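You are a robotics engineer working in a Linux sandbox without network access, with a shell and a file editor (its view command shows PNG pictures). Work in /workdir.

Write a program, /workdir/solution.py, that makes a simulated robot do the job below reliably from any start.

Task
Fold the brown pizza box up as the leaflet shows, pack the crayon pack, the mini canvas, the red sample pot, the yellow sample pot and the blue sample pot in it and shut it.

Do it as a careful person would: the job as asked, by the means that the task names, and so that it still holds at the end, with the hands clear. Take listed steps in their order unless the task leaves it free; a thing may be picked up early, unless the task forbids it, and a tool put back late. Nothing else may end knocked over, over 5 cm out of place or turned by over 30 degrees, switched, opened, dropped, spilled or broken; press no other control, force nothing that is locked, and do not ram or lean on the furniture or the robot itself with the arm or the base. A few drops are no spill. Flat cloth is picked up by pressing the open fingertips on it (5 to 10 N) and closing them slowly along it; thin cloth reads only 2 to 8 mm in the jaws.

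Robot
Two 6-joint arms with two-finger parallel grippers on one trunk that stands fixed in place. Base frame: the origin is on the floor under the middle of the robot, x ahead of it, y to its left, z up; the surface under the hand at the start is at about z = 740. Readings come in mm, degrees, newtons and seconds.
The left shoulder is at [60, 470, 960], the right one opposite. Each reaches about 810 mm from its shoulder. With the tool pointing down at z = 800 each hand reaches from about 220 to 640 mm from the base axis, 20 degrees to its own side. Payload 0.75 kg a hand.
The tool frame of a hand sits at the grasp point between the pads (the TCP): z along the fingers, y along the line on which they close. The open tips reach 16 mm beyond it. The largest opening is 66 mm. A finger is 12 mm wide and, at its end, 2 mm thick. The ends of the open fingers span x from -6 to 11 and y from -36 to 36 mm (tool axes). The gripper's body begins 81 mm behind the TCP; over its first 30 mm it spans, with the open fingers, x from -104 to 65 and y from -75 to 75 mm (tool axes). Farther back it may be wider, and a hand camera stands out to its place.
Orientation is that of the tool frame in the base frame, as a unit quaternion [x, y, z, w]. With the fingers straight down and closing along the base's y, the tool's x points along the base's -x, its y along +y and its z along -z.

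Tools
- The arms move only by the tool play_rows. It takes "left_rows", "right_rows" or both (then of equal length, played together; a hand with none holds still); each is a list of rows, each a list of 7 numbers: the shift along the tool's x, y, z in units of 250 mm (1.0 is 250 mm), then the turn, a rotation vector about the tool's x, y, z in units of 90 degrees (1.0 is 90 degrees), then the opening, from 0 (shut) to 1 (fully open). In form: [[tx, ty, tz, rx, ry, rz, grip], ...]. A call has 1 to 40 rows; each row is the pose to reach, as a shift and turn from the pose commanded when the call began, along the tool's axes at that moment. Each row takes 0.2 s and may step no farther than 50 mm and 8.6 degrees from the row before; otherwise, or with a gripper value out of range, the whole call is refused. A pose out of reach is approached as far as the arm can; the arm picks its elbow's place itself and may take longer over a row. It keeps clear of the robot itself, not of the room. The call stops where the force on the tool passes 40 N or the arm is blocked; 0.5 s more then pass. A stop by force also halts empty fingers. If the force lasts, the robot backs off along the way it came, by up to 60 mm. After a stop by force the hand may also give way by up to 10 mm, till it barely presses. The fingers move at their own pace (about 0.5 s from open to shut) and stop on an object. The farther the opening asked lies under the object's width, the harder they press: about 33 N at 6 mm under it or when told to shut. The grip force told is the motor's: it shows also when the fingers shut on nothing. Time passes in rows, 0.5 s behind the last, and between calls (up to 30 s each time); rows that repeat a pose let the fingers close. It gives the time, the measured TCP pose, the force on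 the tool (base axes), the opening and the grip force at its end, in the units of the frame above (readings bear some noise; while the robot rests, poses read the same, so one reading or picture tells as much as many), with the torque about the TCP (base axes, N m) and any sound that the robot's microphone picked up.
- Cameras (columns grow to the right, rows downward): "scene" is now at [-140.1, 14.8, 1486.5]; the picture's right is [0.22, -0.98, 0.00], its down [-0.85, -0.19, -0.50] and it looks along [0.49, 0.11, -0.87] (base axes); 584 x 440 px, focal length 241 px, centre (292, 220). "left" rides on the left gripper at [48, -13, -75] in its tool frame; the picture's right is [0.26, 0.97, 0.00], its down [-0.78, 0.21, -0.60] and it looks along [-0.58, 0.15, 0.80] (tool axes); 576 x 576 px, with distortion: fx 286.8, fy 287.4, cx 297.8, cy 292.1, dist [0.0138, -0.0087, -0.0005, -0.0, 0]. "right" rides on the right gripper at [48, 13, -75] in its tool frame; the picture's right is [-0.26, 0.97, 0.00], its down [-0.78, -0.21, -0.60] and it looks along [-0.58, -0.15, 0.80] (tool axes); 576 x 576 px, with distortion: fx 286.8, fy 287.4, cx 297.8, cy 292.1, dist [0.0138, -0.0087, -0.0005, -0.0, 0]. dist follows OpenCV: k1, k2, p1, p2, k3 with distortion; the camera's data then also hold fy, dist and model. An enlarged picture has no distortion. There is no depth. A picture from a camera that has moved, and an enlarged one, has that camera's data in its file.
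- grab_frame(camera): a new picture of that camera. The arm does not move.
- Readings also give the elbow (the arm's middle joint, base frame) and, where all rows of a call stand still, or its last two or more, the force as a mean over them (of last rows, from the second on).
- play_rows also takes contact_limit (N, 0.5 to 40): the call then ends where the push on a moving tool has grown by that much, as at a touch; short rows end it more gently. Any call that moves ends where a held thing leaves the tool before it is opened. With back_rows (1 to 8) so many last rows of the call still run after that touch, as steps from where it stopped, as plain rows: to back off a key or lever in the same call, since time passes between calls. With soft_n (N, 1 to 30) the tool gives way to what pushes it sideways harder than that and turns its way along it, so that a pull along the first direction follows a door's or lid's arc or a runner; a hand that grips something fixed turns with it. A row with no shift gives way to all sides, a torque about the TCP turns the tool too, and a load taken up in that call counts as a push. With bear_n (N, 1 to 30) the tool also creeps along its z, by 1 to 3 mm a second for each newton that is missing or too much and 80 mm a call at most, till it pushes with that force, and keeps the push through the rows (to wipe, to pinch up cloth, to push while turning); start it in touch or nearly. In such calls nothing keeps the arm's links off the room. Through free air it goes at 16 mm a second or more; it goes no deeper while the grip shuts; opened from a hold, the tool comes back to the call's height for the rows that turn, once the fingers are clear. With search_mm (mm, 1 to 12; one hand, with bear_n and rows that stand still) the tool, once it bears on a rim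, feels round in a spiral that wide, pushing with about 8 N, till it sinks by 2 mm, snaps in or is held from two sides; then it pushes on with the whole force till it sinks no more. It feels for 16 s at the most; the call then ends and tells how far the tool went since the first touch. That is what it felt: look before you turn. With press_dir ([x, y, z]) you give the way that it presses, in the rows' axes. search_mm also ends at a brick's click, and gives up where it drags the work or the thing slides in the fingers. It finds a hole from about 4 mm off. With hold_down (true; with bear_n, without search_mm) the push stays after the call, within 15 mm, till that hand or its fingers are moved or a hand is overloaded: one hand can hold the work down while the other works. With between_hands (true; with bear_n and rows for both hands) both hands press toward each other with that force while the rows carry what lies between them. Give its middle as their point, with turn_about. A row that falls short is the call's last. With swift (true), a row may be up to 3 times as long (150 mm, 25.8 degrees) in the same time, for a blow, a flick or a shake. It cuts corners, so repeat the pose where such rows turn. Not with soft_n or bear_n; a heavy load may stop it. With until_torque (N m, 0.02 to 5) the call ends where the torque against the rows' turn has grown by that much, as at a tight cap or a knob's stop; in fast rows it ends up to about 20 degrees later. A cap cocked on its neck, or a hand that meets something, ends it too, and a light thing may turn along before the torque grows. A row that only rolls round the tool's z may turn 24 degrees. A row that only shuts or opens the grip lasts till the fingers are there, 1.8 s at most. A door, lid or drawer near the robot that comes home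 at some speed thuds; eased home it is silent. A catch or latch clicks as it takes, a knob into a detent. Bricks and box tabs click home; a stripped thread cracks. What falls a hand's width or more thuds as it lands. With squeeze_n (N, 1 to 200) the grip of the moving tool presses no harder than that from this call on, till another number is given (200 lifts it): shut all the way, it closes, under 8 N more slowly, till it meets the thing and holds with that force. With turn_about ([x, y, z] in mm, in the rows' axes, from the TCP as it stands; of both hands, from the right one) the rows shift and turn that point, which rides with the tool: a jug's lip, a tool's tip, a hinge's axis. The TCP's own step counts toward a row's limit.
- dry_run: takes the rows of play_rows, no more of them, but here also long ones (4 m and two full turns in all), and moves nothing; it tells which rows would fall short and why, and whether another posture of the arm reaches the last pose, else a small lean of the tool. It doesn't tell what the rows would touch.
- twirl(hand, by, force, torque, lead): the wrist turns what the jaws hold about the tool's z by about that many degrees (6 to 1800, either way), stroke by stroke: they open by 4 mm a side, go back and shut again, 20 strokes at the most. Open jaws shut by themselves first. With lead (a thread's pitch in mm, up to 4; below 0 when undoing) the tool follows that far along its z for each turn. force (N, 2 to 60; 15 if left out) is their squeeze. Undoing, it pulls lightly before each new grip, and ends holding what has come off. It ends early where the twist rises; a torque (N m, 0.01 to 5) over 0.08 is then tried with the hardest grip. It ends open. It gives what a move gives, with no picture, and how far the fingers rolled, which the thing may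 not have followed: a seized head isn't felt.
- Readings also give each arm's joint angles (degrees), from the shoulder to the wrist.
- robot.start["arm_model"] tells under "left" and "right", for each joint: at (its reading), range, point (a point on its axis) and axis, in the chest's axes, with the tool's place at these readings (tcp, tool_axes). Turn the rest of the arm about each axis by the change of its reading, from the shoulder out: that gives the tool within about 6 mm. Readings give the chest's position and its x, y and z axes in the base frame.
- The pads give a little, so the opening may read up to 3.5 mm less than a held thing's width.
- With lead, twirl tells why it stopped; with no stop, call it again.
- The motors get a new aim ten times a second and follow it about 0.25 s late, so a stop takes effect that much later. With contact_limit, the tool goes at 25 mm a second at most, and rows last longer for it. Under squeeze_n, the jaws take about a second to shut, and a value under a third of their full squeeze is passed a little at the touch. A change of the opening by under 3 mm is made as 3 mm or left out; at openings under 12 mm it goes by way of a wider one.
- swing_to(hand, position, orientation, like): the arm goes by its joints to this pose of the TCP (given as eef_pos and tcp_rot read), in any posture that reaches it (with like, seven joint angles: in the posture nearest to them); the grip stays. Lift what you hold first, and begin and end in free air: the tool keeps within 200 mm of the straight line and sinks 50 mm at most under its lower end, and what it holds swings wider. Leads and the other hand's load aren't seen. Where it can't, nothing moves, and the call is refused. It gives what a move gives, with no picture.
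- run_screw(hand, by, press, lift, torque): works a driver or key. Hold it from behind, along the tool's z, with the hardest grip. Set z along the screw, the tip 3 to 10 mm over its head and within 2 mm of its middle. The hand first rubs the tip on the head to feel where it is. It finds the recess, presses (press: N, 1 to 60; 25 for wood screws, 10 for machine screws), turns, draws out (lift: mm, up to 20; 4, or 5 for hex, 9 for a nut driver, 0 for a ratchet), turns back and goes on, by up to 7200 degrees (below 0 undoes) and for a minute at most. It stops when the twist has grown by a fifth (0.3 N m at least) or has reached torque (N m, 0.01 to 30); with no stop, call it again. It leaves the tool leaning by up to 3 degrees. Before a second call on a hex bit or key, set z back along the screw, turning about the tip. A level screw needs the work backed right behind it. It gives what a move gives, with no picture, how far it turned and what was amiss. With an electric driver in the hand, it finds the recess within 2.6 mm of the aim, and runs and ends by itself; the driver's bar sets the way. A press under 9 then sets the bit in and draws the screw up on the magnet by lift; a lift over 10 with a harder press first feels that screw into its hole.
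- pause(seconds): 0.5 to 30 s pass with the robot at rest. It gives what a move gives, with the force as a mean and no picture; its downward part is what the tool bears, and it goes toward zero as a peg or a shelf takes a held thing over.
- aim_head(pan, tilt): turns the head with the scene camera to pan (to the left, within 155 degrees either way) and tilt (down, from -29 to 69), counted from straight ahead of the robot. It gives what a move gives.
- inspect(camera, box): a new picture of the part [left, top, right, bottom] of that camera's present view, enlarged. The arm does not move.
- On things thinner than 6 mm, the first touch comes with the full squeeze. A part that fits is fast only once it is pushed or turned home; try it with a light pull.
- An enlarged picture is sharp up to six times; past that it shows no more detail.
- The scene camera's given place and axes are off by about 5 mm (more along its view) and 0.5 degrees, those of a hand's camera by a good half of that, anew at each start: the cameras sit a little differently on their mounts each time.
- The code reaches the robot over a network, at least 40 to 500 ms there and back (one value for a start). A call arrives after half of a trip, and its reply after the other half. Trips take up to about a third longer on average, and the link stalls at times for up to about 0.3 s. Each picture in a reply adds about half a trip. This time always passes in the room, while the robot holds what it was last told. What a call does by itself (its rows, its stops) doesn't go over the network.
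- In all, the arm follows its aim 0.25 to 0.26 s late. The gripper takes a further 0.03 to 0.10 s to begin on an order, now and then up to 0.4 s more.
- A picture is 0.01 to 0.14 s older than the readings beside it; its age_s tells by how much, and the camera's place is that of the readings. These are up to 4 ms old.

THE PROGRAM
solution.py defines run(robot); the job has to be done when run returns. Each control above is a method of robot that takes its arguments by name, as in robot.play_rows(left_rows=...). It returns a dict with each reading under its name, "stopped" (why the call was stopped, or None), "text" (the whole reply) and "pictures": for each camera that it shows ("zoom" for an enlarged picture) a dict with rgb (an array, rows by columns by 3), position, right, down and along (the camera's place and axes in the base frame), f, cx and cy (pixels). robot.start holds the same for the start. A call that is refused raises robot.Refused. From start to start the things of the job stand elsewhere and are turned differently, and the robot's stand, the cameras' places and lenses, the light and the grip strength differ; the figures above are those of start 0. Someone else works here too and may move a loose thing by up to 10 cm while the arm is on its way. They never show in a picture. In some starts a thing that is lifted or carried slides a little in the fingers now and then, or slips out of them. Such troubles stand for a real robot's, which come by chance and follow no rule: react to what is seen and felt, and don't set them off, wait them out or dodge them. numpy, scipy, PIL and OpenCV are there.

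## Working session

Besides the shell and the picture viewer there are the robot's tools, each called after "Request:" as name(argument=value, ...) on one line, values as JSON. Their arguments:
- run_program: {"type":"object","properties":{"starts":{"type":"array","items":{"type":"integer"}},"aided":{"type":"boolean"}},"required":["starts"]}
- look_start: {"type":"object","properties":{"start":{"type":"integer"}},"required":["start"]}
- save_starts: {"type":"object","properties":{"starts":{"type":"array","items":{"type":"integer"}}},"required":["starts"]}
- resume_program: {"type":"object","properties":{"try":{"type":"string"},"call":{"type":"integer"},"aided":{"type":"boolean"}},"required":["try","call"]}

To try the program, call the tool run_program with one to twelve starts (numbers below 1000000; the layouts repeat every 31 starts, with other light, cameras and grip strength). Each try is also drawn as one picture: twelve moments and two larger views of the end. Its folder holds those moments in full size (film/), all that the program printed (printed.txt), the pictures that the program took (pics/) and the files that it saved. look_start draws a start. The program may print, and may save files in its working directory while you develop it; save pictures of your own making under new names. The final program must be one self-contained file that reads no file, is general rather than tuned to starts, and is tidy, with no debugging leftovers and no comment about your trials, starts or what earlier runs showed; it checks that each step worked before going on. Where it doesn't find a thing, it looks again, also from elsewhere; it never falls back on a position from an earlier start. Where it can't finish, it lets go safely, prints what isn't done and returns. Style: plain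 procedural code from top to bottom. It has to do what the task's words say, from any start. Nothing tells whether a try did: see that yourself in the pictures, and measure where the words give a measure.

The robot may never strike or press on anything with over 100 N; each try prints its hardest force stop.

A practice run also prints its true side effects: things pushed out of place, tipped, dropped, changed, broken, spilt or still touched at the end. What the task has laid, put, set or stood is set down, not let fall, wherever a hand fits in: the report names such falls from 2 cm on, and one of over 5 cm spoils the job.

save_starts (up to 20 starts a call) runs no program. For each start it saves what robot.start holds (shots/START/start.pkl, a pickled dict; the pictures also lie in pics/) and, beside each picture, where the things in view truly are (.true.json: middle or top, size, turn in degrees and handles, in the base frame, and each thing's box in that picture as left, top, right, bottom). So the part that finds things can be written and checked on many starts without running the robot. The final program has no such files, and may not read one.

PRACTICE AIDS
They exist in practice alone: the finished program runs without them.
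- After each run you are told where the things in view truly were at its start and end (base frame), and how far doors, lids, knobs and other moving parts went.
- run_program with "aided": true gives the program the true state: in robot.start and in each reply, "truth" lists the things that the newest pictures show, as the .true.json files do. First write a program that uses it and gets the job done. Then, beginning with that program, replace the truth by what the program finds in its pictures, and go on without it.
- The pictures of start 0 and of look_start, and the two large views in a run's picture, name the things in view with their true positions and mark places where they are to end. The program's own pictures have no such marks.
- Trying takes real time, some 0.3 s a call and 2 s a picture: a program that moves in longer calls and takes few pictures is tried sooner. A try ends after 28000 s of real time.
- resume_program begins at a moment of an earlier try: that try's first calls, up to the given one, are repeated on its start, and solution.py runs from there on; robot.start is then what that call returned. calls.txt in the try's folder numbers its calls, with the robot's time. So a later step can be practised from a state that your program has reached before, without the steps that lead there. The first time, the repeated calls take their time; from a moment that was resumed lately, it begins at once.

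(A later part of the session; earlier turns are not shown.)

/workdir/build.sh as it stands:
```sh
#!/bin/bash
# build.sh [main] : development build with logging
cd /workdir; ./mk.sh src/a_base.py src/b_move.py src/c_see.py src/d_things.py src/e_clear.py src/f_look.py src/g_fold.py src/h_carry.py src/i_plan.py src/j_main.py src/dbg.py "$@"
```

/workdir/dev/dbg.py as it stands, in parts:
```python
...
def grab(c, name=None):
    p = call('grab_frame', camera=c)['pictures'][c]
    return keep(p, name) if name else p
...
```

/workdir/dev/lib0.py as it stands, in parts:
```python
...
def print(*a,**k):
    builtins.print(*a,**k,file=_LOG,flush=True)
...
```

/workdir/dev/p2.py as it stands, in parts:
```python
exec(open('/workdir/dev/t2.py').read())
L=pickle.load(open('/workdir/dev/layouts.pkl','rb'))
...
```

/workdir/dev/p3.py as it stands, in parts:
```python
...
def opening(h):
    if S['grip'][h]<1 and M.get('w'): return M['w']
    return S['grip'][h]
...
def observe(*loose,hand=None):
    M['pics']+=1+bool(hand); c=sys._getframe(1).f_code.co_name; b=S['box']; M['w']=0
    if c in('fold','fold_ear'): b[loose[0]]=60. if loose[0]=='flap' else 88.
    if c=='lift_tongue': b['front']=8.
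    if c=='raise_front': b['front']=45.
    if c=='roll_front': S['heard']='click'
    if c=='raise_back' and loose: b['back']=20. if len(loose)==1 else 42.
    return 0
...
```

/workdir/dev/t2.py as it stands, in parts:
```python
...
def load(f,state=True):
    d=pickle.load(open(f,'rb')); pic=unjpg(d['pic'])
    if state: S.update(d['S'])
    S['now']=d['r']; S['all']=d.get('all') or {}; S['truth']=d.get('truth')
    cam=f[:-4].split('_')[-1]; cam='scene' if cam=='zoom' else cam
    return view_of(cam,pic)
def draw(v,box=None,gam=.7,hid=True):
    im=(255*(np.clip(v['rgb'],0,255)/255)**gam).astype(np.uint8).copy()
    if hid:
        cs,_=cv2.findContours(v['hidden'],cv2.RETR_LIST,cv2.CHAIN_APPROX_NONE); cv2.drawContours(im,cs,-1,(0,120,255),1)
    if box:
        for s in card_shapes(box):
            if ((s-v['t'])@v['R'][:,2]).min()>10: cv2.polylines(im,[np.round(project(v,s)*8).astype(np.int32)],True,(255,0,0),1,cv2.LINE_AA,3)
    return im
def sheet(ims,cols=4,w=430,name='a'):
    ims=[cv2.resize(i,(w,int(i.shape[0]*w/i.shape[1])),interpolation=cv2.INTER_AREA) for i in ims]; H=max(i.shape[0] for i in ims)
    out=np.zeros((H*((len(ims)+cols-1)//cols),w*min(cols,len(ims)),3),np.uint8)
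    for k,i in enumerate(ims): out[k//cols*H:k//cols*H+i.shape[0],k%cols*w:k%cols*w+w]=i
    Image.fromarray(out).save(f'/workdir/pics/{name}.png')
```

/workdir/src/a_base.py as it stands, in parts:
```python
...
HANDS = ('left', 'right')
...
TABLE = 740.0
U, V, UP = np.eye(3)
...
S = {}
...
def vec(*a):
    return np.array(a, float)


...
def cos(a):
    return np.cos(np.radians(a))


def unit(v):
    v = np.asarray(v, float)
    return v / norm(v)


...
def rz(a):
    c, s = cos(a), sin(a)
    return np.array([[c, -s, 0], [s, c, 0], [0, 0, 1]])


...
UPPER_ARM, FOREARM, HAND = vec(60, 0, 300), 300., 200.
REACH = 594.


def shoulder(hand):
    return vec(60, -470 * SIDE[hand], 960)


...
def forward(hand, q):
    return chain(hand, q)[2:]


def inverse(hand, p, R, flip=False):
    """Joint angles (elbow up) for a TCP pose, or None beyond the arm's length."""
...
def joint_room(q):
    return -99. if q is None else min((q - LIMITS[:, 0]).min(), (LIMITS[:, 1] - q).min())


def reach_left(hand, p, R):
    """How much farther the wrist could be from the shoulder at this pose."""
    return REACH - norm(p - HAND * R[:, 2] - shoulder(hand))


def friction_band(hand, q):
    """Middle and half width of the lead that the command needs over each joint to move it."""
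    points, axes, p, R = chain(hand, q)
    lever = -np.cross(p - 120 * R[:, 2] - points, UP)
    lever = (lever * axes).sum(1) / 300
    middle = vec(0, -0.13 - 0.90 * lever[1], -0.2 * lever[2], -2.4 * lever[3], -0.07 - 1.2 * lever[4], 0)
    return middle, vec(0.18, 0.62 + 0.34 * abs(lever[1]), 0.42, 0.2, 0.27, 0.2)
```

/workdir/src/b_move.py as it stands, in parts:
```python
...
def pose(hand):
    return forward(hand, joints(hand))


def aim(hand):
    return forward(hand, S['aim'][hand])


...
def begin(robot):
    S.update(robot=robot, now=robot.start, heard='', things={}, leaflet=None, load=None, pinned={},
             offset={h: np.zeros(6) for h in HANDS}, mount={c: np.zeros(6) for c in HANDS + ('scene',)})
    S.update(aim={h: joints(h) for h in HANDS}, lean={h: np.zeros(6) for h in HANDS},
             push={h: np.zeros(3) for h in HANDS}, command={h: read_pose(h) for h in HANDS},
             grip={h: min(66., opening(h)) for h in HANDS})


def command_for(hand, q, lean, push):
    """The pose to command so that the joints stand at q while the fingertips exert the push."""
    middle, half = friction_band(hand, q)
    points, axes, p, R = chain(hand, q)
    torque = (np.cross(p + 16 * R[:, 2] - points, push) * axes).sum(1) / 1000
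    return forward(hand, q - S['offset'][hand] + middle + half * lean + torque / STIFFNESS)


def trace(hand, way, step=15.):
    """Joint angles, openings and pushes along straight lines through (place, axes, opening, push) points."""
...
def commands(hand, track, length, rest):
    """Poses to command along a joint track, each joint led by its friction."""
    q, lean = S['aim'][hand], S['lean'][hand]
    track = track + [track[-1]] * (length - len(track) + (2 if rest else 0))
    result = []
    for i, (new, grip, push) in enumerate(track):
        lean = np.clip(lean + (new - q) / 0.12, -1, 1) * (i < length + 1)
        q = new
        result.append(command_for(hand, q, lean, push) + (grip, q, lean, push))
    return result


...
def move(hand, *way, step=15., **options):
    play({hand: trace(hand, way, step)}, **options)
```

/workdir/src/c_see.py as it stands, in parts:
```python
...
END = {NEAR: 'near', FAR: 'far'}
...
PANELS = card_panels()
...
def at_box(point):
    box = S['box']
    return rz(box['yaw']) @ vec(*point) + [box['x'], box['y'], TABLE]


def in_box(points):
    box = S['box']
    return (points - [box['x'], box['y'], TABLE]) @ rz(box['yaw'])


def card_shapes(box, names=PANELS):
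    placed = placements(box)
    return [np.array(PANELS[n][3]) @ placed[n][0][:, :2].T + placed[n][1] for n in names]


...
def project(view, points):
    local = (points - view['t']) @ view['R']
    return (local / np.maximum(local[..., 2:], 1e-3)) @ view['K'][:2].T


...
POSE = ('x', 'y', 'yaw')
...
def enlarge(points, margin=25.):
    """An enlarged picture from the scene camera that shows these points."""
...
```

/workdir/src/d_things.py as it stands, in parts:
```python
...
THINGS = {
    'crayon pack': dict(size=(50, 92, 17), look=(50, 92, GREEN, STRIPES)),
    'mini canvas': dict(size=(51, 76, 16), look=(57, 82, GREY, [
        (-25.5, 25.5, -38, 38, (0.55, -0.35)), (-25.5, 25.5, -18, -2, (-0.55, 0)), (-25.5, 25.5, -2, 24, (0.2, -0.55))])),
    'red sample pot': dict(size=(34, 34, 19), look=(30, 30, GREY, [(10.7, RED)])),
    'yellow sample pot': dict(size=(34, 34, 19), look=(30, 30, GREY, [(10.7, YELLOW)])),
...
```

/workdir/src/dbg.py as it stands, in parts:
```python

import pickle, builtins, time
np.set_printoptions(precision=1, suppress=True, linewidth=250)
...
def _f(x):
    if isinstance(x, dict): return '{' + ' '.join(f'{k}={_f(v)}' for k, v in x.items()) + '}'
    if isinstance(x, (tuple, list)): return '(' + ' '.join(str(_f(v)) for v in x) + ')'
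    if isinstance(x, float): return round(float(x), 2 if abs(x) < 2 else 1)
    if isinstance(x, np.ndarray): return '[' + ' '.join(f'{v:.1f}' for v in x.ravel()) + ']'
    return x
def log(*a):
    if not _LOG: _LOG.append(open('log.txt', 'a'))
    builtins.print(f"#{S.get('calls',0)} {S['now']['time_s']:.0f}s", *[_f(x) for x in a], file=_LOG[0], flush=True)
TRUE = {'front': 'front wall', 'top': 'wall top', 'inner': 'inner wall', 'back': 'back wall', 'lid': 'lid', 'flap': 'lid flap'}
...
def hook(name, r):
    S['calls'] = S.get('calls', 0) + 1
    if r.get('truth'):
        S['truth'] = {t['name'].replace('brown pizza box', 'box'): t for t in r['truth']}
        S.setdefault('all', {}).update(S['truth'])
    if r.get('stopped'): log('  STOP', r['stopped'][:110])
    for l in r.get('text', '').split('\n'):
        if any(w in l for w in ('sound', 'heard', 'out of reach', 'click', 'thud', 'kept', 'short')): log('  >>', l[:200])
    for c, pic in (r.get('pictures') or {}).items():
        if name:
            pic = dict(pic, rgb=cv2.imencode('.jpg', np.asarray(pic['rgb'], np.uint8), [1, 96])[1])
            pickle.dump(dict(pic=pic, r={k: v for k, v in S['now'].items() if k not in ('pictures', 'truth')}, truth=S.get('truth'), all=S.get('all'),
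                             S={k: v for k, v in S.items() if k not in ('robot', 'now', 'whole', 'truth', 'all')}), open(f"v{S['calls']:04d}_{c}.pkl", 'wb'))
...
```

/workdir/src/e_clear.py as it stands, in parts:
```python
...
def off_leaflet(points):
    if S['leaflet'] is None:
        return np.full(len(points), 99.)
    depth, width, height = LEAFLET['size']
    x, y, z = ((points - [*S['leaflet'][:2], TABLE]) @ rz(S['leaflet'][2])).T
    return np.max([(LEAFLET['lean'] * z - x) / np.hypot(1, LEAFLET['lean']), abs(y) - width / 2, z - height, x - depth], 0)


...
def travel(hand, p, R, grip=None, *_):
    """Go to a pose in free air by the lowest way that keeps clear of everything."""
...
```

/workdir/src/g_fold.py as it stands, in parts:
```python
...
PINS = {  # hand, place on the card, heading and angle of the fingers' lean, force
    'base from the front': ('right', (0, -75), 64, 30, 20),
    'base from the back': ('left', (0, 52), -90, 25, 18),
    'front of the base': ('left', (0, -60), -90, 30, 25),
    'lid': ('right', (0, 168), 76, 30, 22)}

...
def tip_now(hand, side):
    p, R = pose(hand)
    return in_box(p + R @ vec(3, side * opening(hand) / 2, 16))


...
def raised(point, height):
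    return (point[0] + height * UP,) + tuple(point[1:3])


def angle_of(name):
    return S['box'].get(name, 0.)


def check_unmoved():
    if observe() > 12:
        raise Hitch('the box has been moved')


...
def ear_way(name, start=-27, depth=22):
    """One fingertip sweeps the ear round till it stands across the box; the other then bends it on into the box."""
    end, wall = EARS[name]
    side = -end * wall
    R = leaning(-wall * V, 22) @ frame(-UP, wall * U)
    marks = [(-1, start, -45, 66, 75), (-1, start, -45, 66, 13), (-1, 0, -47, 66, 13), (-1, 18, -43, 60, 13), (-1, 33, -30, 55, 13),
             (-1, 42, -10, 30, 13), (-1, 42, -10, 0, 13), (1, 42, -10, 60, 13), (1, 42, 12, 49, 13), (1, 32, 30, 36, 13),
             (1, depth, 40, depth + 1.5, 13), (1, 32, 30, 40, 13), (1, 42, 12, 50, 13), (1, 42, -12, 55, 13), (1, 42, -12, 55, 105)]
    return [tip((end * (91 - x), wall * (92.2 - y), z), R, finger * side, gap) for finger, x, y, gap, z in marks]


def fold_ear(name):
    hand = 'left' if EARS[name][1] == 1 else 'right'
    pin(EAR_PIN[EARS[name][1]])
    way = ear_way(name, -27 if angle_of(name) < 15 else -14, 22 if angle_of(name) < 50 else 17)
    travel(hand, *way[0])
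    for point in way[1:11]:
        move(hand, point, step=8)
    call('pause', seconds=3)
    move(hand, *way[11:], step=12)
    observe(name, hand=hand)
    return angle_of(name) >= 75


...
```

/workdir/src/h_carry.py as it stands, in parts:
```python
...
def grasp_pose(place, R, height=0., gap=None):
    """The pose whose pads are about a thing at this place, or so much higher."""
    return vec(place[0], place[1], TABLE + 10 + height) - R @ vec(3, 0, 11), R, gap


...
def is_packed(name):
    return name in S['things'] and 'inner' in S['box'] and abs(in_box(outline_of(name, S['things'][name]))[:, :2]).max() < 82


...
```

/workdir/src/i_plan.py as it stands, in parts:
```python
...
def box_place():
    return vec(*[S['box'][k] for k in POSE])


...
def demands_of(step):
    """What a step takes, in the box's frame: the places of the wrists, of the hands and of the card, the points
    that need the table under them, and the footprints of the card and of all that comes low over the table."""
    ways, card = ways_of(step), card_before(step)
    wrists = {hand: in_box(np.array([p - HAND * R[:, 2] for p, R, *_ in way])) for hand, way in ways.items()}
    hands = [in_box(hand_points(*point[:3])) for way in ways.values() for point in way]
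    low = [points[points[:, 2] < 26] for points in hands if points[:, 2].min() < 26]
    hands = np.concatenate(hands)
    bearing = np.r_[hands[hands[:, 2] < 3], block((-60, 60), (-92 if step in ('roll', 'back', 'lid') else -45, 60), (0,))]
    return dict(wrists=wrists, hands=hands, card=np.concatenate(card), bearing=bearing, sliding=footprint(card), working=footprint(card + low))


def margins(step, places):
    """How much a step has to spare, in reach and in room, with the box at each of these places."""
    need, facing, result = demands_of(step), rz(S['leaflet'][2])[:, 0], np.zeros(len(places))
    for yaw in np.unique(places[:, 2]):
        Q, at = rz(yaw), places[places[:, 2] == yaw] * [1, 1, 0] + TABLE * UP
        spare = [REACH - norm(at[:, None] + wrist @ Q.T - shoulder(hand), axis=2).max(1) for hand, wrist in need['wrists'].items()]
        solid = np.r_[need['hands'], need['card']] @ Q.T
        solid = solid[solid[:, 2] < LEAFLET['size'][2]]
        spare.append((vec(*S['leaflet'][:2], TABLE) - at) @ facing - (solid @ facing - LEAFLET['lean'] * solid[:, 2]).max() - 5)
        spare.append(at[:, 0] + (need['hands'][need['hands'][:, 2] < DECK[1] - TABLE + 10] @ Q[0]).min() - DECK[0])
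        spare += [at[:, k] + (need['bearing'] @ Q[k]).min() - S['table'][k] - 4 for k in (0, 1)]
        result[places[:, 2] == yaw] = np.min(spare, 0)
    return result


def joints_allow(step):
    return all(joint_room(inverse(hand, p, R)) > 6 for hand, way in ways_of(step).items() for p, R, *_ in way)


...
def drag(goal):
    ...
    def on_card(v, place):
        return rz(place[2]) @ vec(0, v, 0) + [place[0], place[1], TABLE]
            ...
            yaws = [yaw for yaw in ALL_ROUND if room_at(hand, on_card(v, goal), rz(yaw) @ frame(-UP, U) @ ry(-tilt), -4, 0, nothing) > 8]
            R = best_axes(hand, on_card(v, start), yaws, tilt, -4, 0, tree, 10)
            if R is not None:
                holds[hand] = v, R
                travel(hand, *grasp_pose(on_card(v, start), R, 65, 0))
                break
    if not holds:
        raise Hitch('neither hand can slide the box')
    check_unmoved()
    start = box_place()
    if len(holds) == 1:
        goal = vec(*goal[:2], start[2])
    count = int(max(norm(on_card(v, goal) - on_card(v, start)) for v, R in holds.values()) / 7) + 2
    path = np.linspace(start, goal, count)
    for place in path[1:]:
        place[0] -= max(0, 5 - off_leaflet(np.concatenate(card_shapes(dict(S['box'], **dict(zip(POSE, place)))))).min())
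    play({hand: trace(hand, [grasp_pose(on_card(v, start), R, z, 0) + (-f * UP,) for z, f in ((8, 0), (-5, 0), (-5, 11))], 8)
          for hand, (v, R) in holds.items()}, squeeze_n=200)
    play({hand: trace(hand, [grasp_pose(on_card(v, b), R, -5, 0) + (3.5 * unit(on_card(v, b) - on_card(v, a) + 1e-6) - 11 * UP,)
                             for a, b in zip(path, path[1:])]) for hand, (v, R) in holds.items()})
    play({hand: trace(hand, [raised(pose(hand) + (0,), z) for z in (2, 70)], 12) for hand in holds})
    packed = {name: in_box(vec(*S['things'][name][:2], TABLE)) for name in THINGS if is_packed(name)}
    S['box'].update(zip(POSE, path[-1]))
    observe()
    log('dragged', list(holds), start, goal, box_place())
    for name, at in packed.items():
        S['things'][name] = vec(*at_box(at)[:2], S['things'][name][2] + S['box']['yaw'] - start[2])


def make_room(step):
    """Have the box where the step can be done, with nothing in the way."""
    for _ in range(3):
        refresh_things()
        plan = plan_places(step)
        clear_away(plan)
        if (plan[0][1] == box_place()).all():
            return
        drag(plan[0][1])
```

```bash
cd /workdir; cat > dev/v1.py <<'EOF'
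import sys
ARGS=sys.argv[1:]
exec(open('/workdir/dev/t2.py').read())
d=sorted(glob.glob(f'/workdir/runs/{ARGS[0]}*'))[0]; ims=[]
for a in ARGS[1:]:
    for f in sorted(glob.glob(f'{d}/v{int(a):04d}_*.pkl')):
        v=load(f); im=draw(v,S.get('box') if not os.environ.get('NB') else None,hid=False)
        if not os.environ.get('NB'):
          for h in HANDS:
            for s in(-1,1):
                p,R=forward(h,v['joints'][h]+S['offset'][h]); pts=np.array([[x,s*v['width'][h]/2,16] for x in(-3,9)])@R.T+p
                if ((pts-v['t'])@v['R'][:,2]).min()>10: cv2.polylines(im,[np.round(project(v,pts)*8).astype(np.int32)],False,(0,255,0),1,cv2.LINE_AA,3)
        cv2.putText(im,a,(5,20),0,.7,(255,255,0),2); ims.append(im)
sheet(ims,int(os.environ.get('C',3)),int(os.environ.get('W',560)))
EOF
python3 dev/v1.py 072 48 60 61 126 127 143
```

```text
(no output)
```

View /workdir/pics/a.png

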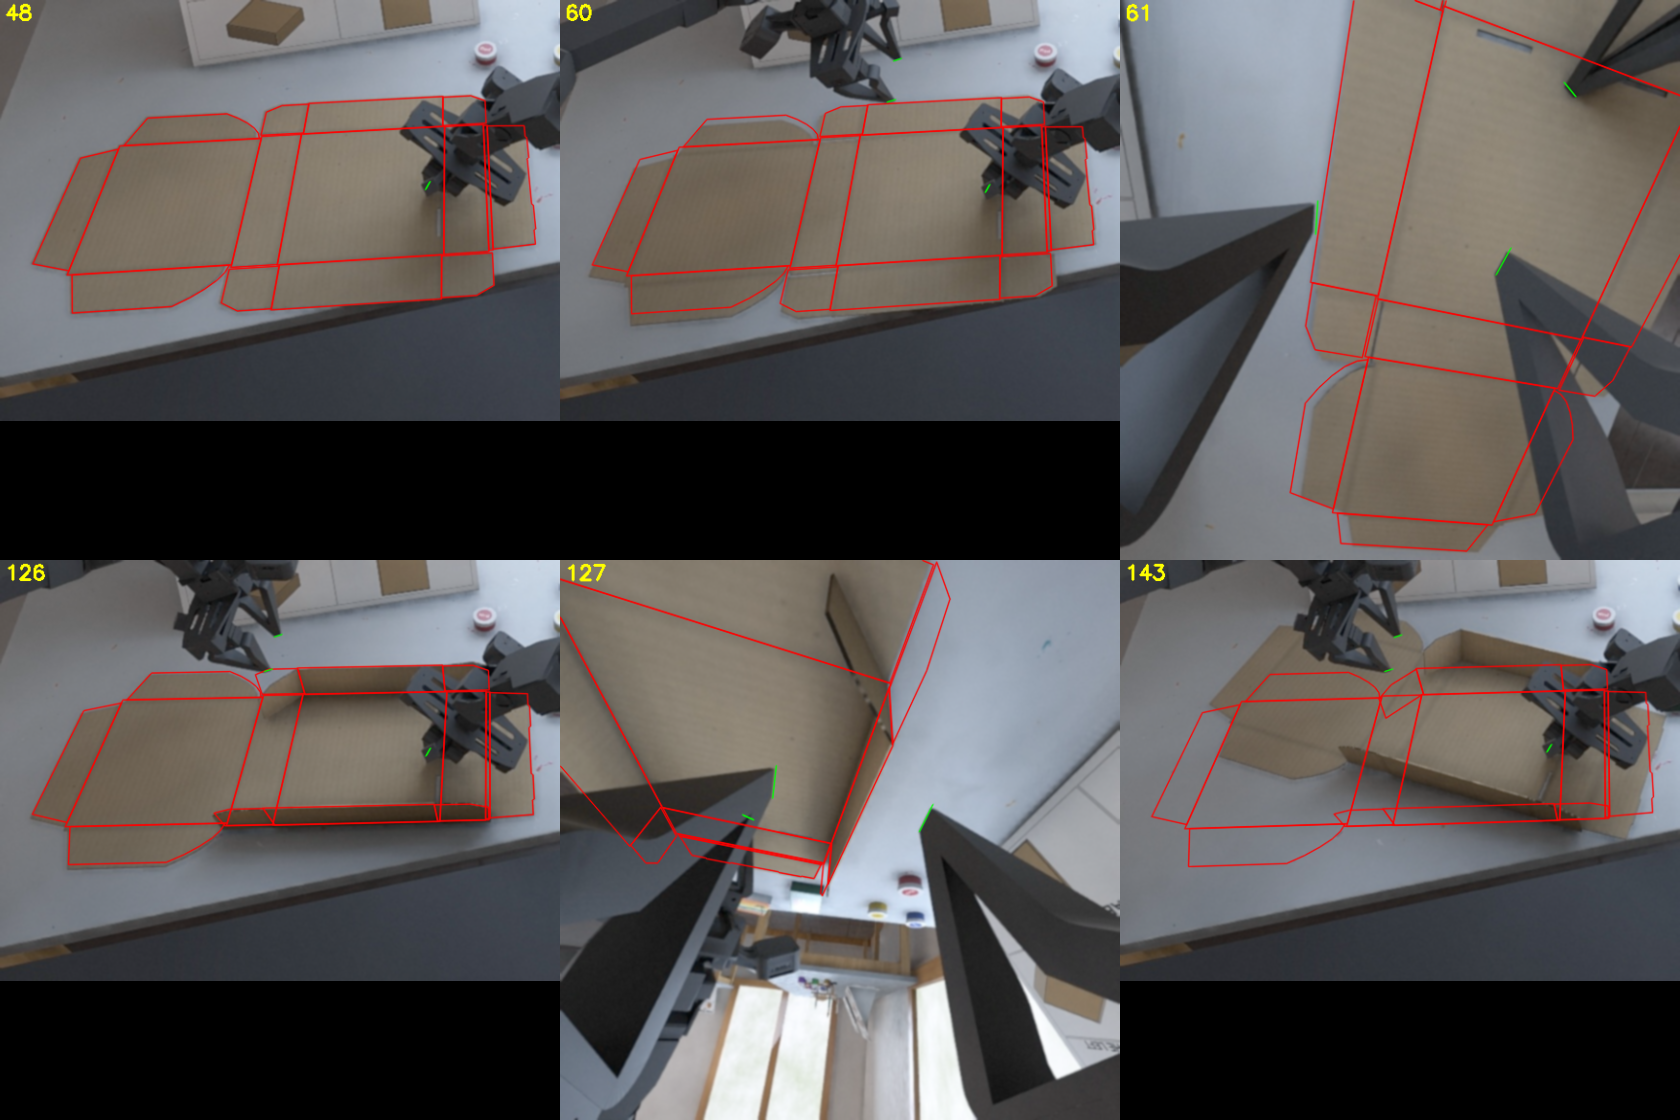

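```bash
cd /workdir; ls dev; cat dev/e26.py; sed -n 1,38p dev/f1.py; cat runs/069*/log.txt | cut -c1-200 | head -70
```

```text
a_base.py
b_move.py
c_see.py
cal.pkl
d_cal.py
dbg.py
dbg2.py
dims.py
dry.py
e1.py
e10.py
e11.py
e12.py
e13.py
e14.py
e15.py
e16.py
e17.py
e18.py
e19.py
e2.py
e20.py
e21.py
e22.py
e23.py
e24.py
e25.py
e26.py
e3.py
e30.py
e31.py
e4.py
e5.py
e6.py
e7.py
e8.py
e9.py
e_things.py
f1.py
f2.py
f3.py
f4.py
f5.py
f6.py
flat.py
kin.py
layouts.pkl
lib0.py
p1.py
p2.py
p3.py
p4.py
poses.npy
rect.py
sets.pkl
t1.py
t2.py
t3.py
t4.py
t5.py
t6.py
t7.py
t8.py
tl.py
v1.py
v10.py
v11.py
v12.py
v13.py
v14.py
v2.py
v3.py
v4.py
v5.py
v6.py
v7.py
v8.py
v9.py
def tuck2(su=147,sl=177):
    T=S['all']; n=Bd(0,-1); ax=np.cross(UP,n); m=Bd(1,0); H=vec(*T['box front wall']['centre'][:2],TABLE)-186.7*n
    def cage(phi,s,d,f=None):
        e=cos(phi)*n+sin(phi)*UP; k=sin(phi)*n-cos(phi)*UP
        a=H+53*UP+su*e-1*k; b=H+53*UP+s*e+d*k; y=unit(a-b)
        R=frame(np.cross(y,ax)*np.sign(-np.cross(y,ax)[2]),y)
        return tip(b,R,-1,min(66,np.linalg.norm(a-b)),f)
    def left(x,z,t=48): return tip(H+x*n+z*UP,turn(ax*-t)@frame(-UP,-m))
    h='right'; S['carrying']=False
    for w in((22,192,27),(21,sl,28,-2*n),(16,sl,28,-2*n),(12,sl+1,27,-2*n-UP),(8,sl+2,20,-n-2*UP),(7,200,15,-2*UP),(3,208,2,-2*UP),(-1.5,210,-6,-4*UP)):
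        move(h,cage(*w),step=5); ang(w[:2]); st(h)
        if w[0] in(12,7): zoom(B(0,-40,50),300)
    p,R=pose(h); move(h,(p+15*UP,R),step=5); ang('up'); move(h,(p+100*UP+20*n,R)); ang('clear')
    move('left',left(6,38),step=2); ang('touch')
    for k in range(2): call('pause',seconds=5); ang()
    move('left',left(-30,38),left(-40,150)); look(); zoom(B(0,0,50),300)
WATCH=('lid','back wall')
def run(robot):
    start_motion(robot); hook('',robot.start); known(); resync(); look(); S['box']=vec(360,-24,-12); tuck2()
sin=lambda a:np.sin(np.radians(a)); cos=lambda a:np.cos(np.radians(a))
def tip(p,R,side=0,g=0,push=None):
    """TCP pose and opening that put one fingertip at p."""
    return p-R@vec(3,side*g/2,16),R,g,push
def away(h,p): return unit((p-shoulder(h))*[1,1,0])
def pin(h,c,tilt=30,force=18,toward=None):
    r=away(h,c) if toward is None else toward
    R=frame(sin(tilt)*r-cos(tilt)*UP,r*(1 if h=='right' else -1))
    jump(h,*tip(c+70*UP,R)); move(h,tip(c+12*UP,R),tip(c-1*UP,R),tip(c-1*UP,R,push=-force*UP),step=8,squeeze_n=200); st(h,'pin')
def unpin(h):
    p,R=pose(h); move(h,(p+2*UP,R),(p+70*UP,R),step=12)
def drag(h,goal,at=(0,30)):
    c=B(*at); pin(h,c,0,12); p,R=aim(h)
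    d=vec(goal[0]-S['box'][0],goal[1]-S['box'][1],0)
    move(h,(p+d*1.04,R,0,-12*UP+4*unit(d)),step=8); unpin(h); look()
def plough(h,H,n,L,s,lean=8,top=155,N=5,skew=0):
    R=turn(np.cross(UP,n)*-lean)@frame(-UP*cos(skew)+Bd(0,-1)*sin(skew),s*n)
    def at(x,z,f=None): return tip(H+x*n+z*UP,R,-s,66,f)
    def arc(a,r,f=None): return at(-r*cos(a),r*sin(a),f)
    jump(h,*at(-L-8,40)); move(h,at(-L-8,10),at(-L-8,-2,-2*UP),step=6); st(h,'down')
    move(h,at(-L,-2,-2*UP+n),at(-L+2,-2,-2*UP+N*n),step=3); st(h,'edge'); ang()
    for a in(10,25,45):
        move(h,arc(a,L-2,N*(cos(a)*n-sin(a)*UP)),step=4); st(h,f'arc{a}'); ang()
    for x,z in((-20,36),(0,36),(18,30),(30,20),(-36*cos(top),36*sin(top)+2)):
        move(h,at(x,z),step=6); st(h,f'{x,z}'); ang()
    move(h,at(18,30),at(-20,40),at(-25,65),step=10); look()
def insist(h,point,most=14,times=3):
    """Lean on until the hand has got to the point."""
    p,R,g=point[:3]; extra=np.zeros(3)
    for k in range(times):
        extra=extra+p-pose(h)[0]; extra*=min(1,most/max(1e-6,np.linalg.norm(extra)))
        move(h,(p+extra,R,g),step=4)
def over(h,H,n,s,skew,top=152):
    R=frame(-UP*cos(skew)+Bd(0,-1)*sin(skew),s*n)
    def at(x,z,f=None): return tip(H+x*n+z*UP,R,-s,66,f)
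    jump(h,*at(-28,80)); move(h,at(-28,38),at(0,36),at(18,30),at(-34*cos(top),34*sin(top)+1),step=8)
    insist(h,at(-34*cos(top),34*sin(top)+1)); st(h); ang('over')
    move(h,at(18,30),at(-20,38),at(-20,80),step=12); ang('rest')
#5 LOOK ([361.0, -25.0], -12.0, 0) [363.0, -15.0, 828.0] {'back wall': 90.4, 'lid flap': 82.3, 'lid': 67.2, 'right lid wing': 92.1}
#6 (22, 192) ([360.0, -25.0], -12.0, 0) [362.0, -15.0, 827.0] {'back wall': 90.3, 'lid flap': 71.2, 'lid': 68.0, 'right lid wing': 92.1}
#6  r p [347.2 -95.3 859.4] err [-1.3  0.9 -0.8] dR [0.1 0.1 0.2] F [ 2.8  3.3 -0.5] g 53.3 0.3
#7 (21, 177) ([360.0, -25.0], -12.0, 0) [362.0, -15.0, 826.0] {'back wall': 89.8, 'lid flap': 105.7, 'lid': 68.8, 'right lid wing': 92.1}
#7  r p [349.7 -91.8 854.8] err [0.7 2.  1.6] dR [ 0.4 -0.1 -0.1] F [ 0.  -0.4  0. ] g 40.6 0.7
#8 (16, 177) ([360.0, -25.0], -12.0, 0) [362.0, -17.0, 819.0] {'back wall': 89.7, 'lid flap': 105.3, 'lid': 73.8, 'right lid wing': 92.1}
#8  r p [349.1 -97.1 841.4] err [1.1 1.3 2.6] dR [ 0.4 -0.3  0.1] F [2.2 0.5 0.6] g 40.6 0.7
#9 (12, 178) ([360.0, -25.0], -12.0, 0) [361.0, -19.0, 812.0] {'back wall': 89.6, 'lid flap': 103.8, 'lid': 78.2, 'right lid wing': 92.1}
#9  r p [347.6 -99.8 828.1] err [0.1 1.2 0.2] dR [ 0.3 -0.2  0. ] F [1.9 0.  0.4] g 40.6 0.8
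#11 (8, 179) ([360.0, -25.0], -12.0, 0) [361.0, -20.0, 804.0] {'back wall': 89.8, 'lid flap': 98.2, 'lid': 83.4, 'right lid wing': 92.1}
#11  r p [ 346.3 -101.4  818.4] err [-1.2 -0.6 -2.3] dR [-0.3  0.1  0.1] F [-0.7 -2.4 -0.4] g 37.2 1.6
#12 (7, 200) ([360.0, -25.0], -12.0, 0) [361.0, -20.0, 804.0] {'back wall': 89.7, 'lid flap': 94.0, 'lid': 83.4, 'right lid wing': 92.1}
#12  r p [ 345.1 -108.1  821.6] err [-1.1 -1.1 -1.4] dR [-0.1  0.2  0. ] F [0.8 1.3 0.9] g 56.4 0.1
#14 (3, 208) ([360.0, -25.0], -12.0, 0) [361.0, -20.0, 804.0] {'back wall': 89.7, 'lid flap': 91.7, 'lid': 83.4, 'right lid wing': 92.1}
#14  r p [ 344.4 -109.6  816.9] err [-1.5 -1.3 -0.9] dR [-0.3  0.2 -0. ] F [-0.2  0.  -0.7] g 59.5 0.0
#15 (-1.5, 210) ([360.0, -25.0], -12.0, 0) [361.0, -20.0, 804.0] {'back wall': 89.7, 'lid flap': 88.0, 'lid': 83.4, 'right lid wing': 92.1}
#15  r p [ 344.9 -110.2  807. ] err [-0.9 -1.3 -0.8] dR [-0.3  0.4  0.1] F [-2.8 -3.4  2.2] g 62.3 0.0
#16 up ([360.0, -25.0], -12.0, 0) [361.0, -20.0, 804.0] {'back wall': 89.7, 'lid flap': 88.0, 'lid': 83.4, 'right lid wing': 92.1}
#17 clear ([360.0, -25.0], -12.0, 0) [360.0, -21.0, 790.0] {'back wall': 89.7, 'lid flap': 88.0, 'lid': 92.2, 'right lid wing': 92.1}
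#18 touch ([357.0, -37.0], -12.0, 0) [358.0, -33.0, 790.0] {'back wall': 89.7, 'lid flap': 88.0, 'lid': 92.2, 'right lid wing': 92.1}
#19  ([357.0, -37.0], -12.0, 0) [358.0, -33.0, 790.0] {'back wall': 89.7, 'lid flap': 88.0, 'lid': 92.2, 'right lid wing': 92.1}
#20  ([357.0, -37.0], -12.0, 0) [358.0, -33.0, 790.0] {'back wall': 89.7, 'lid flap': 88.0, 'lid': 92.2, 'right lid wing': 92.1}
#22 LOOK ([357.0, -37.0], -12.0, 0) [358.0, -33.0, 790.0] {'back wall': 89.7, 'lid flap': 88.0, 'lid': 92.2, 'right lid wing': 92.1}
```

```bash
cd /workdir; python3 - <<'EOF'
p='src/dbg.py'; s=open(p).read()
s=s.replace("""    if r.get('stopped'): log(""","""    if r.get('truth') and name:
        T = S['all']; last = S.setdefault('last', {}); now = {n: T['box ' + t]['now'] for n, t in TRUE.items() if 'box ' + t in T}
        if 'box' in T: now.update(x=T['box']['centre'][0], y=T['box']['centre'][1], yaw=T['box']['yaw'], tilt=T['box'].get('tilt', 0), z=T['box']['centre'][2])
        ch = {k: v for k, v in now.items() if abs(v - last.get(k, v)) > (2 if k in TRUE else 0.9)}
        last.update({k: v for k, v in now.items() if k in ch or k not in last})
        fr = [f for f in inspect.stack(0)[2:8] if f.function not in ('play', 'move', 'call', 'settle', 'grab', 'enlarge')]
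        if ch or name == 'play_rows':
            err = {h[0]: np.r_[(pose(h)[0] - aim(h)[0]) @ rz(S.get('box', {}).get('yaw', 0)), norm(r[h + '_ft_force'])] for h in HANDS} if name != 'play_rows' else ''
            builtins.print(f"#{S['calls']} {name[:4]} {fr[0].function}:{fr[0].lineno}", _f(ch), _f(err), file=open('trace.txt', 'a'))
    if r.get('stopped'): log(""").replace("import pickle, builtins, time","import pickle, builtins, time, inspect")
s+='''
_play = play
def play(tracks, *a, **k):
    try: _play(tracks, *a, **k)
    finally:
        Q = rz(S.get('box', {}).get('yaw', 0))
        builtins.print('      ', *[f"{h[0]} tip {_f(in_box(pose(h)[0] + 16 * pose(h)[1][:, 2])) if 'box' in S else ''} err {_f((pose(h)[0] + 16 * pose(h)[1][:, 2] - aim(h)[0] - 16 * aim(h)[1][:, 2]) @ Q)} F {_f(np.array(S['now'][h + '_ft_force']) @ Q)} g {opening(h)}" for h in tracks], file=open('trace.txt', 'a'))
def restore(robot, folder, number):
    import glob
    begin(robot)
    d = pickle.load(open(glob.glob(f'/workdir/runs/{folder}/v{number:04d}_*.pkl')[0], 'rb')); S.update(d['S']); S['all'] = d.get('all') or {}
    S['whole'] = grab('scene')
'''
open(p,'w').write(s)
EOF
cat > dev/r.py <<'EOF'
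def run(robot):
    restore(robot, '072_start1', 112)
    name='far back ear'; hand='left'
    way = ear_way(name)
    travel(hand, *way[0])
    for point in way[1:11]:
        move(hand, point, step=8); enlarge([at_box((60,100,40))],110)
EOF
./build.sh dev/r.py
cat > tr.sh <<'EOF'
#!/bin/bash
# tr.sh run from to : trace
d=$(ls -d /workdir/runs/$1* | head -1); awk -v a=${2:-0} -v b=${3:-99999} '/^#/{n=substr($1,2)+0; if(line!="")print line; line=""; on=(n>=a&&n<=b)} on{line=line $0} END{print line}' $d/trace.txt | sed 's/  */ /g; s/ play / /; s/{} //; s/\.0\b//g; s/front ear/fe/g; s/back ear/be/g'
EOF
chmod +x tr.sh
```

```text
(no output)
```

Request:
resume_program(try="072_start1", call=111, aided=true)

```text
start 1: the program ran to its end; ended at 278 s after 22 calls; force stops 0; side effects: kit box is still touched; picture: runs/073_start1/film.png
truly, at the start (base frame, mm): brown pizza box middle [380.0, 59.0, 741.0], turned -8.0 degrees; crayon pack middle [418.0, -220.0, 748.0], turned -6.0 degrees; brown pizza box inside top [380.0, 60.0, 742.0], turned -8.0 degrees; mini canvas middle [317.0, -277.0, 748.0], turned -21.0 degrees; red sample pot middle [566.0, -125.0, 749.0], turned -114.0 degrees; yellow sample pot middle [537.0, -236.0, 749.0], turned -144.0 degrees; blue sample pot middle [608.0, -263.0, 749.0], turned -45.0 degrees; brown pizza box front wall middle [362.0, -61.0, 741.0], turned to -0.0 degrees (shut 90.0, open 0.0); brown pizza box left side middle [264.0, 76.0, 741.0], turned to -0.0 degrees (shut 90.0, open 0.0); brown pizza box wall top middle [358.0, -89.0, 741.0], turned to -0.0 degrees (shut 90.0, open 0.0); brown pizza box left front ear middle [246.0, -44.0, 741.0], turned to -0.0 degrees (shut 90.0, open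 0.0); brown pizza box right side middle [495.0, 42.0, 741.0], turned to 0.0 degrees (shut 90.0, open 0.0); brown pizza box inner wall middle [354.0, -116.0, 741.0], turned to -0.0 degrees (shut 90.0, open 0.0); brown pizza box back wall middle [397.0, 178.0, 741.0], turned to -0.0 degrees (shut 90.0, open 0.0); brown pizza box right front ear middle [477.0, -78.0, 741.0], turned to -0.0 degrees (shut 90.0, open 0.0); brown pizza box left back ear middle [282.0, 195.0, 741.0], turned to 0.0 degrees (shut 90.0, open 0.0)
truly, at the end (base frame, mm): brown pizza box middle [385.0, 57.0, 741.0], turned -10.0 degrees; crayon pack middle [418.0, -220.0, 748.0], turned -6.0 degrees; brown pizza box inside top [385.0, 58.0, 742.0], turned -10.0 degrees; mini canvas middle [317.0, -277.0, 748.0], turned -21.0 degrees; red sample pot middle [566.0, -125.0, 749.0], turned -114.0 degrees; yellow sample pot middle [537.0, -236.0, 749.0], turned -144.0 degrees; blue sample pot middle [608.0, -263.0, 749.0], turned -45.0 degrees; brown pizza box front wall middle [363.0, -62.0, 741.0], turned to 0.2 degrees (shut 90.0, open 0.0); brown pizza box right side middle [476.0, 40.0, 767.0], turned to 87.6 degrees (shut 90.0, open 0.0); brown pizza box right back ear middle [477.0, 154.0, 767.0], turned to 44.2 degrees (shut 90.0, open 0.0); brown pizza box wall top middle [358.0, -90.0, 741.0], turned to -0.0 degrees (shut 90.0, open 0.0); brown pizza box inner wall middle [353.0, -117.0, 741.0], turned to -0.0 degrees (shut 90.0, open 0.0); brown pizza box left front ear middle [270.0, -46.0, 767.0], turned to -1.8 degrees (shut 90.0, open 0.0); brown pizza box right front ear middle [457.0, -80.0, 767.0], turned to -6.9 degrees (shut 90.0, open 0.0); brown pizza box back wall middle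 [407.0, 175.0, 741.0], turned to 0.0 degrees (shut 90.0, open 0.0); brown pizza box left side middle [293.0, 74.0, 767.0], turned to 84.9 degrees (shut 90.0, open 0.0)
truly, parts that move: brown pizza box front wall turns from 90 (shut) to 0 (open) degrees: -0 at the start, -0 to 0.2 on the way, 0.2 at the end; brown pizza box left side turns from 90 (shut) to 0 (open) degrees: -0 at the start, -0 to 145.3 on the way, 84.9 at the end; brown pizza box wall top turns from 90 (shut) to 0 (open) degrees: -0 at the start, -0 to -0 on the way, -0 at the end; brown pizza box left front ear turns from 90 (shut) to 0 (open) degrees: -0 at the start, -15.9 to -0 on the way, -1.8 at the end; brown pizza box right side turns from 90 (shut) to 0 (open) degrees: 0 at the start, 0 to 147.3 on the way, 87.6 at the end; brown pizza box inner wall turns from 90 (shut) to 0 (open) degrees: -0 at the start, -0 to -0 on the way, -0 at the end; brown pizza box back wall turns from 90 (shut) to 0 (open) degrees: -0 at the start, -0 to 0.1 on the way, 0 at the end; brown pizza box right front ear turns from 90 (shut) to 0 (open) degrees: -0 at the start, -22 to 0.1 on the way, -6.9 at the end
```

```bash
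cd /workdir; ./tr.sh 073; ls runs/073*/ | head -30 | tr '\n' ' '; C=4 W=420 python3 dev/v1.py 073 118 120 122 124 126 128 130 132
```

```text
#114 travel:935 l tip [83.9 134.6 76.4] err [-1.1 0.1 0.2] F [3.4 -1.3 0.1] g 66
#115 run:2048 l tip [84.5 135 14.2] err [-0.5 0.6 0.1] F [-0.2 -0.3 -1.1] g 66
#117 run:2048 {far be=4.3} l tip [58.4 136.6 15.9] err [0.4 0.1 1.8] F [-1 0.7 0.1] g 66
#119 run:2048 {far be=27.8} l tip [44.2 131.8 15.2] err [1.2 -0.6 1.1] F [0.6 1 -0.7] g 60.5
#121 run:2048 {far be=54.7} l tip [32 119.6 14.8] err [1.5 0.2 0.7] F [0.6 0.3 -0.2] g 54.2
#123 run:2048 {far be=83.7} l tip [34.1 100.8 13.7] err [0.1 1.4 -0.4] F [0.4 -0 -0.2] g 30.4
#125 run:2048 l tip [48.1 100.8 15.2] err [-0.9 1.4 1.1] F [-1.6 1.2 0.1] g 0
#127 run:2048 {far be=44.4} l tip [79.8 99.8 17.1] err [0.8 0.4 3] F [-3.5 1.7 1] g 60.5
#129 run:2048 l tip [72.8 77 14.4] err [-0.7 -0.4 0.3] F [3.8 -1.2 -0.5] g 49.3
#131 run:2048 l tip [75.8 60.5 13.1] err [-1.2 1.1 -1] F [2 -0.5 0] g 36.3
#133 run:2048 {far side=87.6 x=385 y=57 yaw=-10} l tip [80.4 50.5 14.3] err [-0.4 1.1 0.1] F [-2.3 1.3 -0.4] g 22.9
calls.txt film film.png pics printed.txt solution.py trace.txt v0113_scene.pkl v0116_zoom.pkl v0118_zoom.pkl v0120_zoom.pkl v0122_zoom.pkl v0124_zoom.pkl v0126_zoom.pkl v0128_zoom.pkl v0130_zoom.pkl v0132_zoom.pkl v0134_zoom.pkl 
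```

View /workdir/pics/a.png

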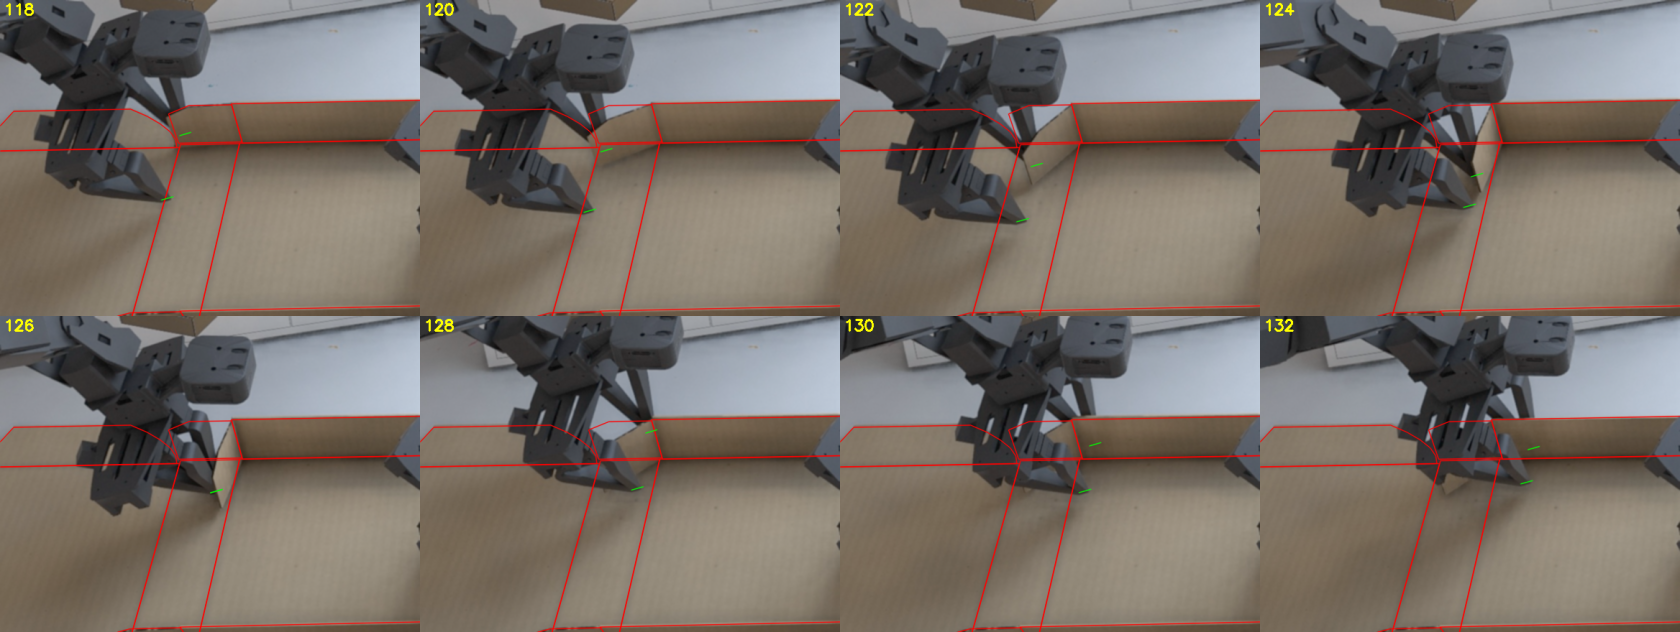

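```bash
cd /workdir; python3 - <<'EOF'
def sub(p,*pairs):
    s=open(p).read()
    for a,b in zip(pairs[::2],pairs[1::2]):
        assert a in s,(p,a); s=s.replace(a,b)
    open(p,'w').write(s)
open('/workdir/sub.py','w').write('''def sub(p,*pairs):
    p='/workdir/src/'+p; s=open(p).read()
    for a,b in zip(pairs[::2],pairs[1::2]):
        assert a in s,(p,a); s=s.replace(a,b)
    open(p,'w').write(s)
def between(p,a,b,new):
    p='/workdir/src/'+p; s=open(p).read(); i=s.index(a); j=s.index(b,i+1) if b else len(s)
    open(p,'w').write(s[:i]+new+s[j:])
''')
EOF
python3 - <<'EOF'
import sys; sys.path.insert(0,'/workdir')
from sub import *
between('a_base.py','def reach_left','def friction_band','''def reach_left(hand, p, R, push=0.):
    """How much farther the wrist could be from the shoulder at this pose, while the hand presses down with a push."""
    wrist = p - HAND * R[:, 2] - shoulder(hand)
    return (norm(UPPER_ARM) + FOREARM) * cos(max(11.4, 10.5 + 0.16 * push - wrist[2] / 10)) - norm(wrist)


''')
sub('a_base.py',"REACH = 594.\n","")
sub('b_move.py','''    q, lean = S['aim'][hand], S['lean'][hand]
    track = track + [track[-1]] * (length - len(track) + (2 if rest else 0))
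    result = []
    for i, (new, grip, push) in enumerate(track):
        lean = np.clip(lean + (new - q) / 0.12, -1, 1) * (i < length + 1)
        q = new
        result.append(command_for(hand, q, lean, push) + (grip, q, lean, push))
''','''    q, lean = S['aim'][hand], S['lean'][hand]
    track = track + [track[-1]] * (length - len(track) + (2 if rest else 0))
    grips = [S['grip'][hand]] + [grip for _, grip, _ in track]
    result = []
    for i, ((new, _, push), grip) in enumerate(zip(track, grips)):
        lean = np.clip(lean + (new - q) / 0.12, -1, 1) * (i < length + 1)
        q = new
        result.append(command_for(hand, q, lean, push) + (grip, q, lean, push))
''','"""Poses to command along a joint track, each joint led by its friction."""','"""Poses to command along a joint track: each joint is led by its friction, and the fingers, being quicker, follow a row later."""')
sub('g_fold.py',"(0, -75), 64, 30, 20)","(0, -75), 64, 30, 26)","(0, 52), -90, 25, 18)","(0, 52), -90, 25, 20)","(0, 168), 76, 30, 22)","(0, 168), 76, 30, 24)",
'''    marks = [(-1, start, -45, 66, 75), (-1, start, -45, 66, 13), (-1, 0, -47, 66, 13), (-1, 18, -43, 60, 13), (-1, 33, -30, 55, 13),
             (-1, 42, -10, 30, 13), (-1, 42, -10, 0, 13), (1, 42, -10, 60, 13), (1, 42, 12, 49, 13), (1, 32, 30, 36, 13),''',
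'''    marks = [(-1, start, -45, 66, 75), (-1, start, -45, 66, 13), (-1, 0, -47, 66, 13), (-1, 18, -43, 60, 13), (-1, 32, -29, 50, 13),
             (-1, 34, -10, 24, 13), (1, 38, -10, 14, 13), (1, 38, -10, 56, 13), (1, 40, 12, 47, 13), (1, 32, 30, 36, 13),''',
'''    for point in way[1:11]:
        move(hand, point, step=8)
''','''    for point, step in zip(way[1:11], (12, 8, 8, 8, 6, 4, 3, 6, 6, 6)):
        move(hand, point, step=step)
''',"    observe(name, hand=hand)\n    return angle_of(name) >= 75","    observe(name, PANELS[name][0], hand=hand)\n    return angle_of(name) >= 75")
sub('i_plan.py',"""    wrists = {hand: in_box(np.array([p - HAND * R[:, 2] for p, R, *_ in way])) for hand, way in ways.items()}
""","""    wrists = []
    for hand, way in ways.items():
        for p, R, _, *push in way:
            wrist = p - HAND * R[:, 2]
            wrists.append((hand, in_box(wrist), norm(wrist - shoulder(hand)) + reach_left(hand, p, R, -push[0][2] if push else 0)))
""","""[REACH - norm(at[:, None] + wrist @ Q.T - shoulder(hand), axis=2).max(1) for hand, wrist in need['wrists'].items()]""",
"""[reach - norm(at + Q @ wrist - shoulder(hand), axis=1) for hand, wrist, reach in need['wrists']]""",
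"joint_room(inverse(hand, p, R)) > 6","joint_room(inverse(hand, p, R)) > 4")
between('i_plan.py',"    check_unmoved()\n    start = box_place()\n    if len(holds) == 1:","def make_room",'''    check_unmoved()
    start = box_place()
    packed = {name: in_box(vec(*S['things'][name][:2], TABLE)) for name in THINGS if is_packed(name)}
    play({hand: trace(hand, [grasp_pose(on_card(v, start), R, z, 0) + (-f * UP,) for z, f in ((8, 0), (-5, 0), (-5, 11))], 8)
          for hand, (v, R) in holds.items()}, squeeze_n=200)
    for _ in range(7):
        here, under = box_place(), {hand: tip_now(hand, 0) for hand in holds}
        rest = (goal - here) * [1, 1, len(holds) - 1]
        if abs(rest * [1, 1, 2.5]).max() < 3.5 or any(norm(under[hand][:2] - [0, holds[hand][0]]) > 30 for hand in holds):
            break
        path = np.linspace(here, here + rest / max(1, abs(rest / [70, 70, 10]).max()), 10)
        for place in path[1:]:
            place[0] -= max(0, 5 - off_leaflet(np.concatenate(card_shapes(dict(S['box'], **dict(zip(POSE, place)))))).min())
        tracks = {}
        for hand, (_, R) in holds.items():
            tips = [rz(place[2]) @ under[hand] + [place[0], place[1], 0] for place in path]
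            tracks[hand] = trace(hand, [grasp_pose(b + R @ vec(0, 0, -5), R, -5, 0) + (4 * unit(b - a + 1e-6) - 11 * UP,) for a, b in zip(tips, tips[1:])])
        play(tracks)
        S['box'].update(zip(POSE, path[-1]))
        observe()
    play({hand: trace(hand, [raised(pose(hand) + (0,), z) for z in (2, 70)], 12) for hand in holds})
    observe()
    log('dragged', list(holds), start, goal, box_place())
    for name, at in packed.items():
        S['things'][name] = vec(*at_box(at)[:2], S['things'][name][2] + S['box']['yaw'] - start[2])


''')
EOF
./build.sh; python3 dev/p3.py 1 11 v 2>&1 | uniq | cut -c1-200
```

```text
dragged (right left) [380.0 59.0 -8.0] [380.0 -60.0 -8.0] [380.0 -60.0 -8.0]
take crayon pack right height 0.0 width 50 tilt 0.0 to [348.3 -91.9 82.0]
take mini canvas right height 0.0 width 51 tilt 0.0 to [351.6 -17.6 82.0]
take red sample pot right height -0.0 width 34 tilt 12.0 to [425.6 -108.8 82.0]
take yellow sample pot right height 0.0 width 34 tilt 0.0 to [434.6 -59.6 82.0]
take blue sample pot right height 0.0 width 34 tilt 12.0 to [416.7 -14.7 82.0]
1 cpu 12 min 14.3 drags 1 takes 5 {}
take red sample pot right height 0.0 width 34 tilt 0.0 to [250.0 -240.0 -39.6]
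HITCH far side the right arm cannot follow its way
GAVE UP the far side does not stand
Not done: the far side does not stand
11 cpu 4 min 1.1 drags 0 takes 1 {}
```

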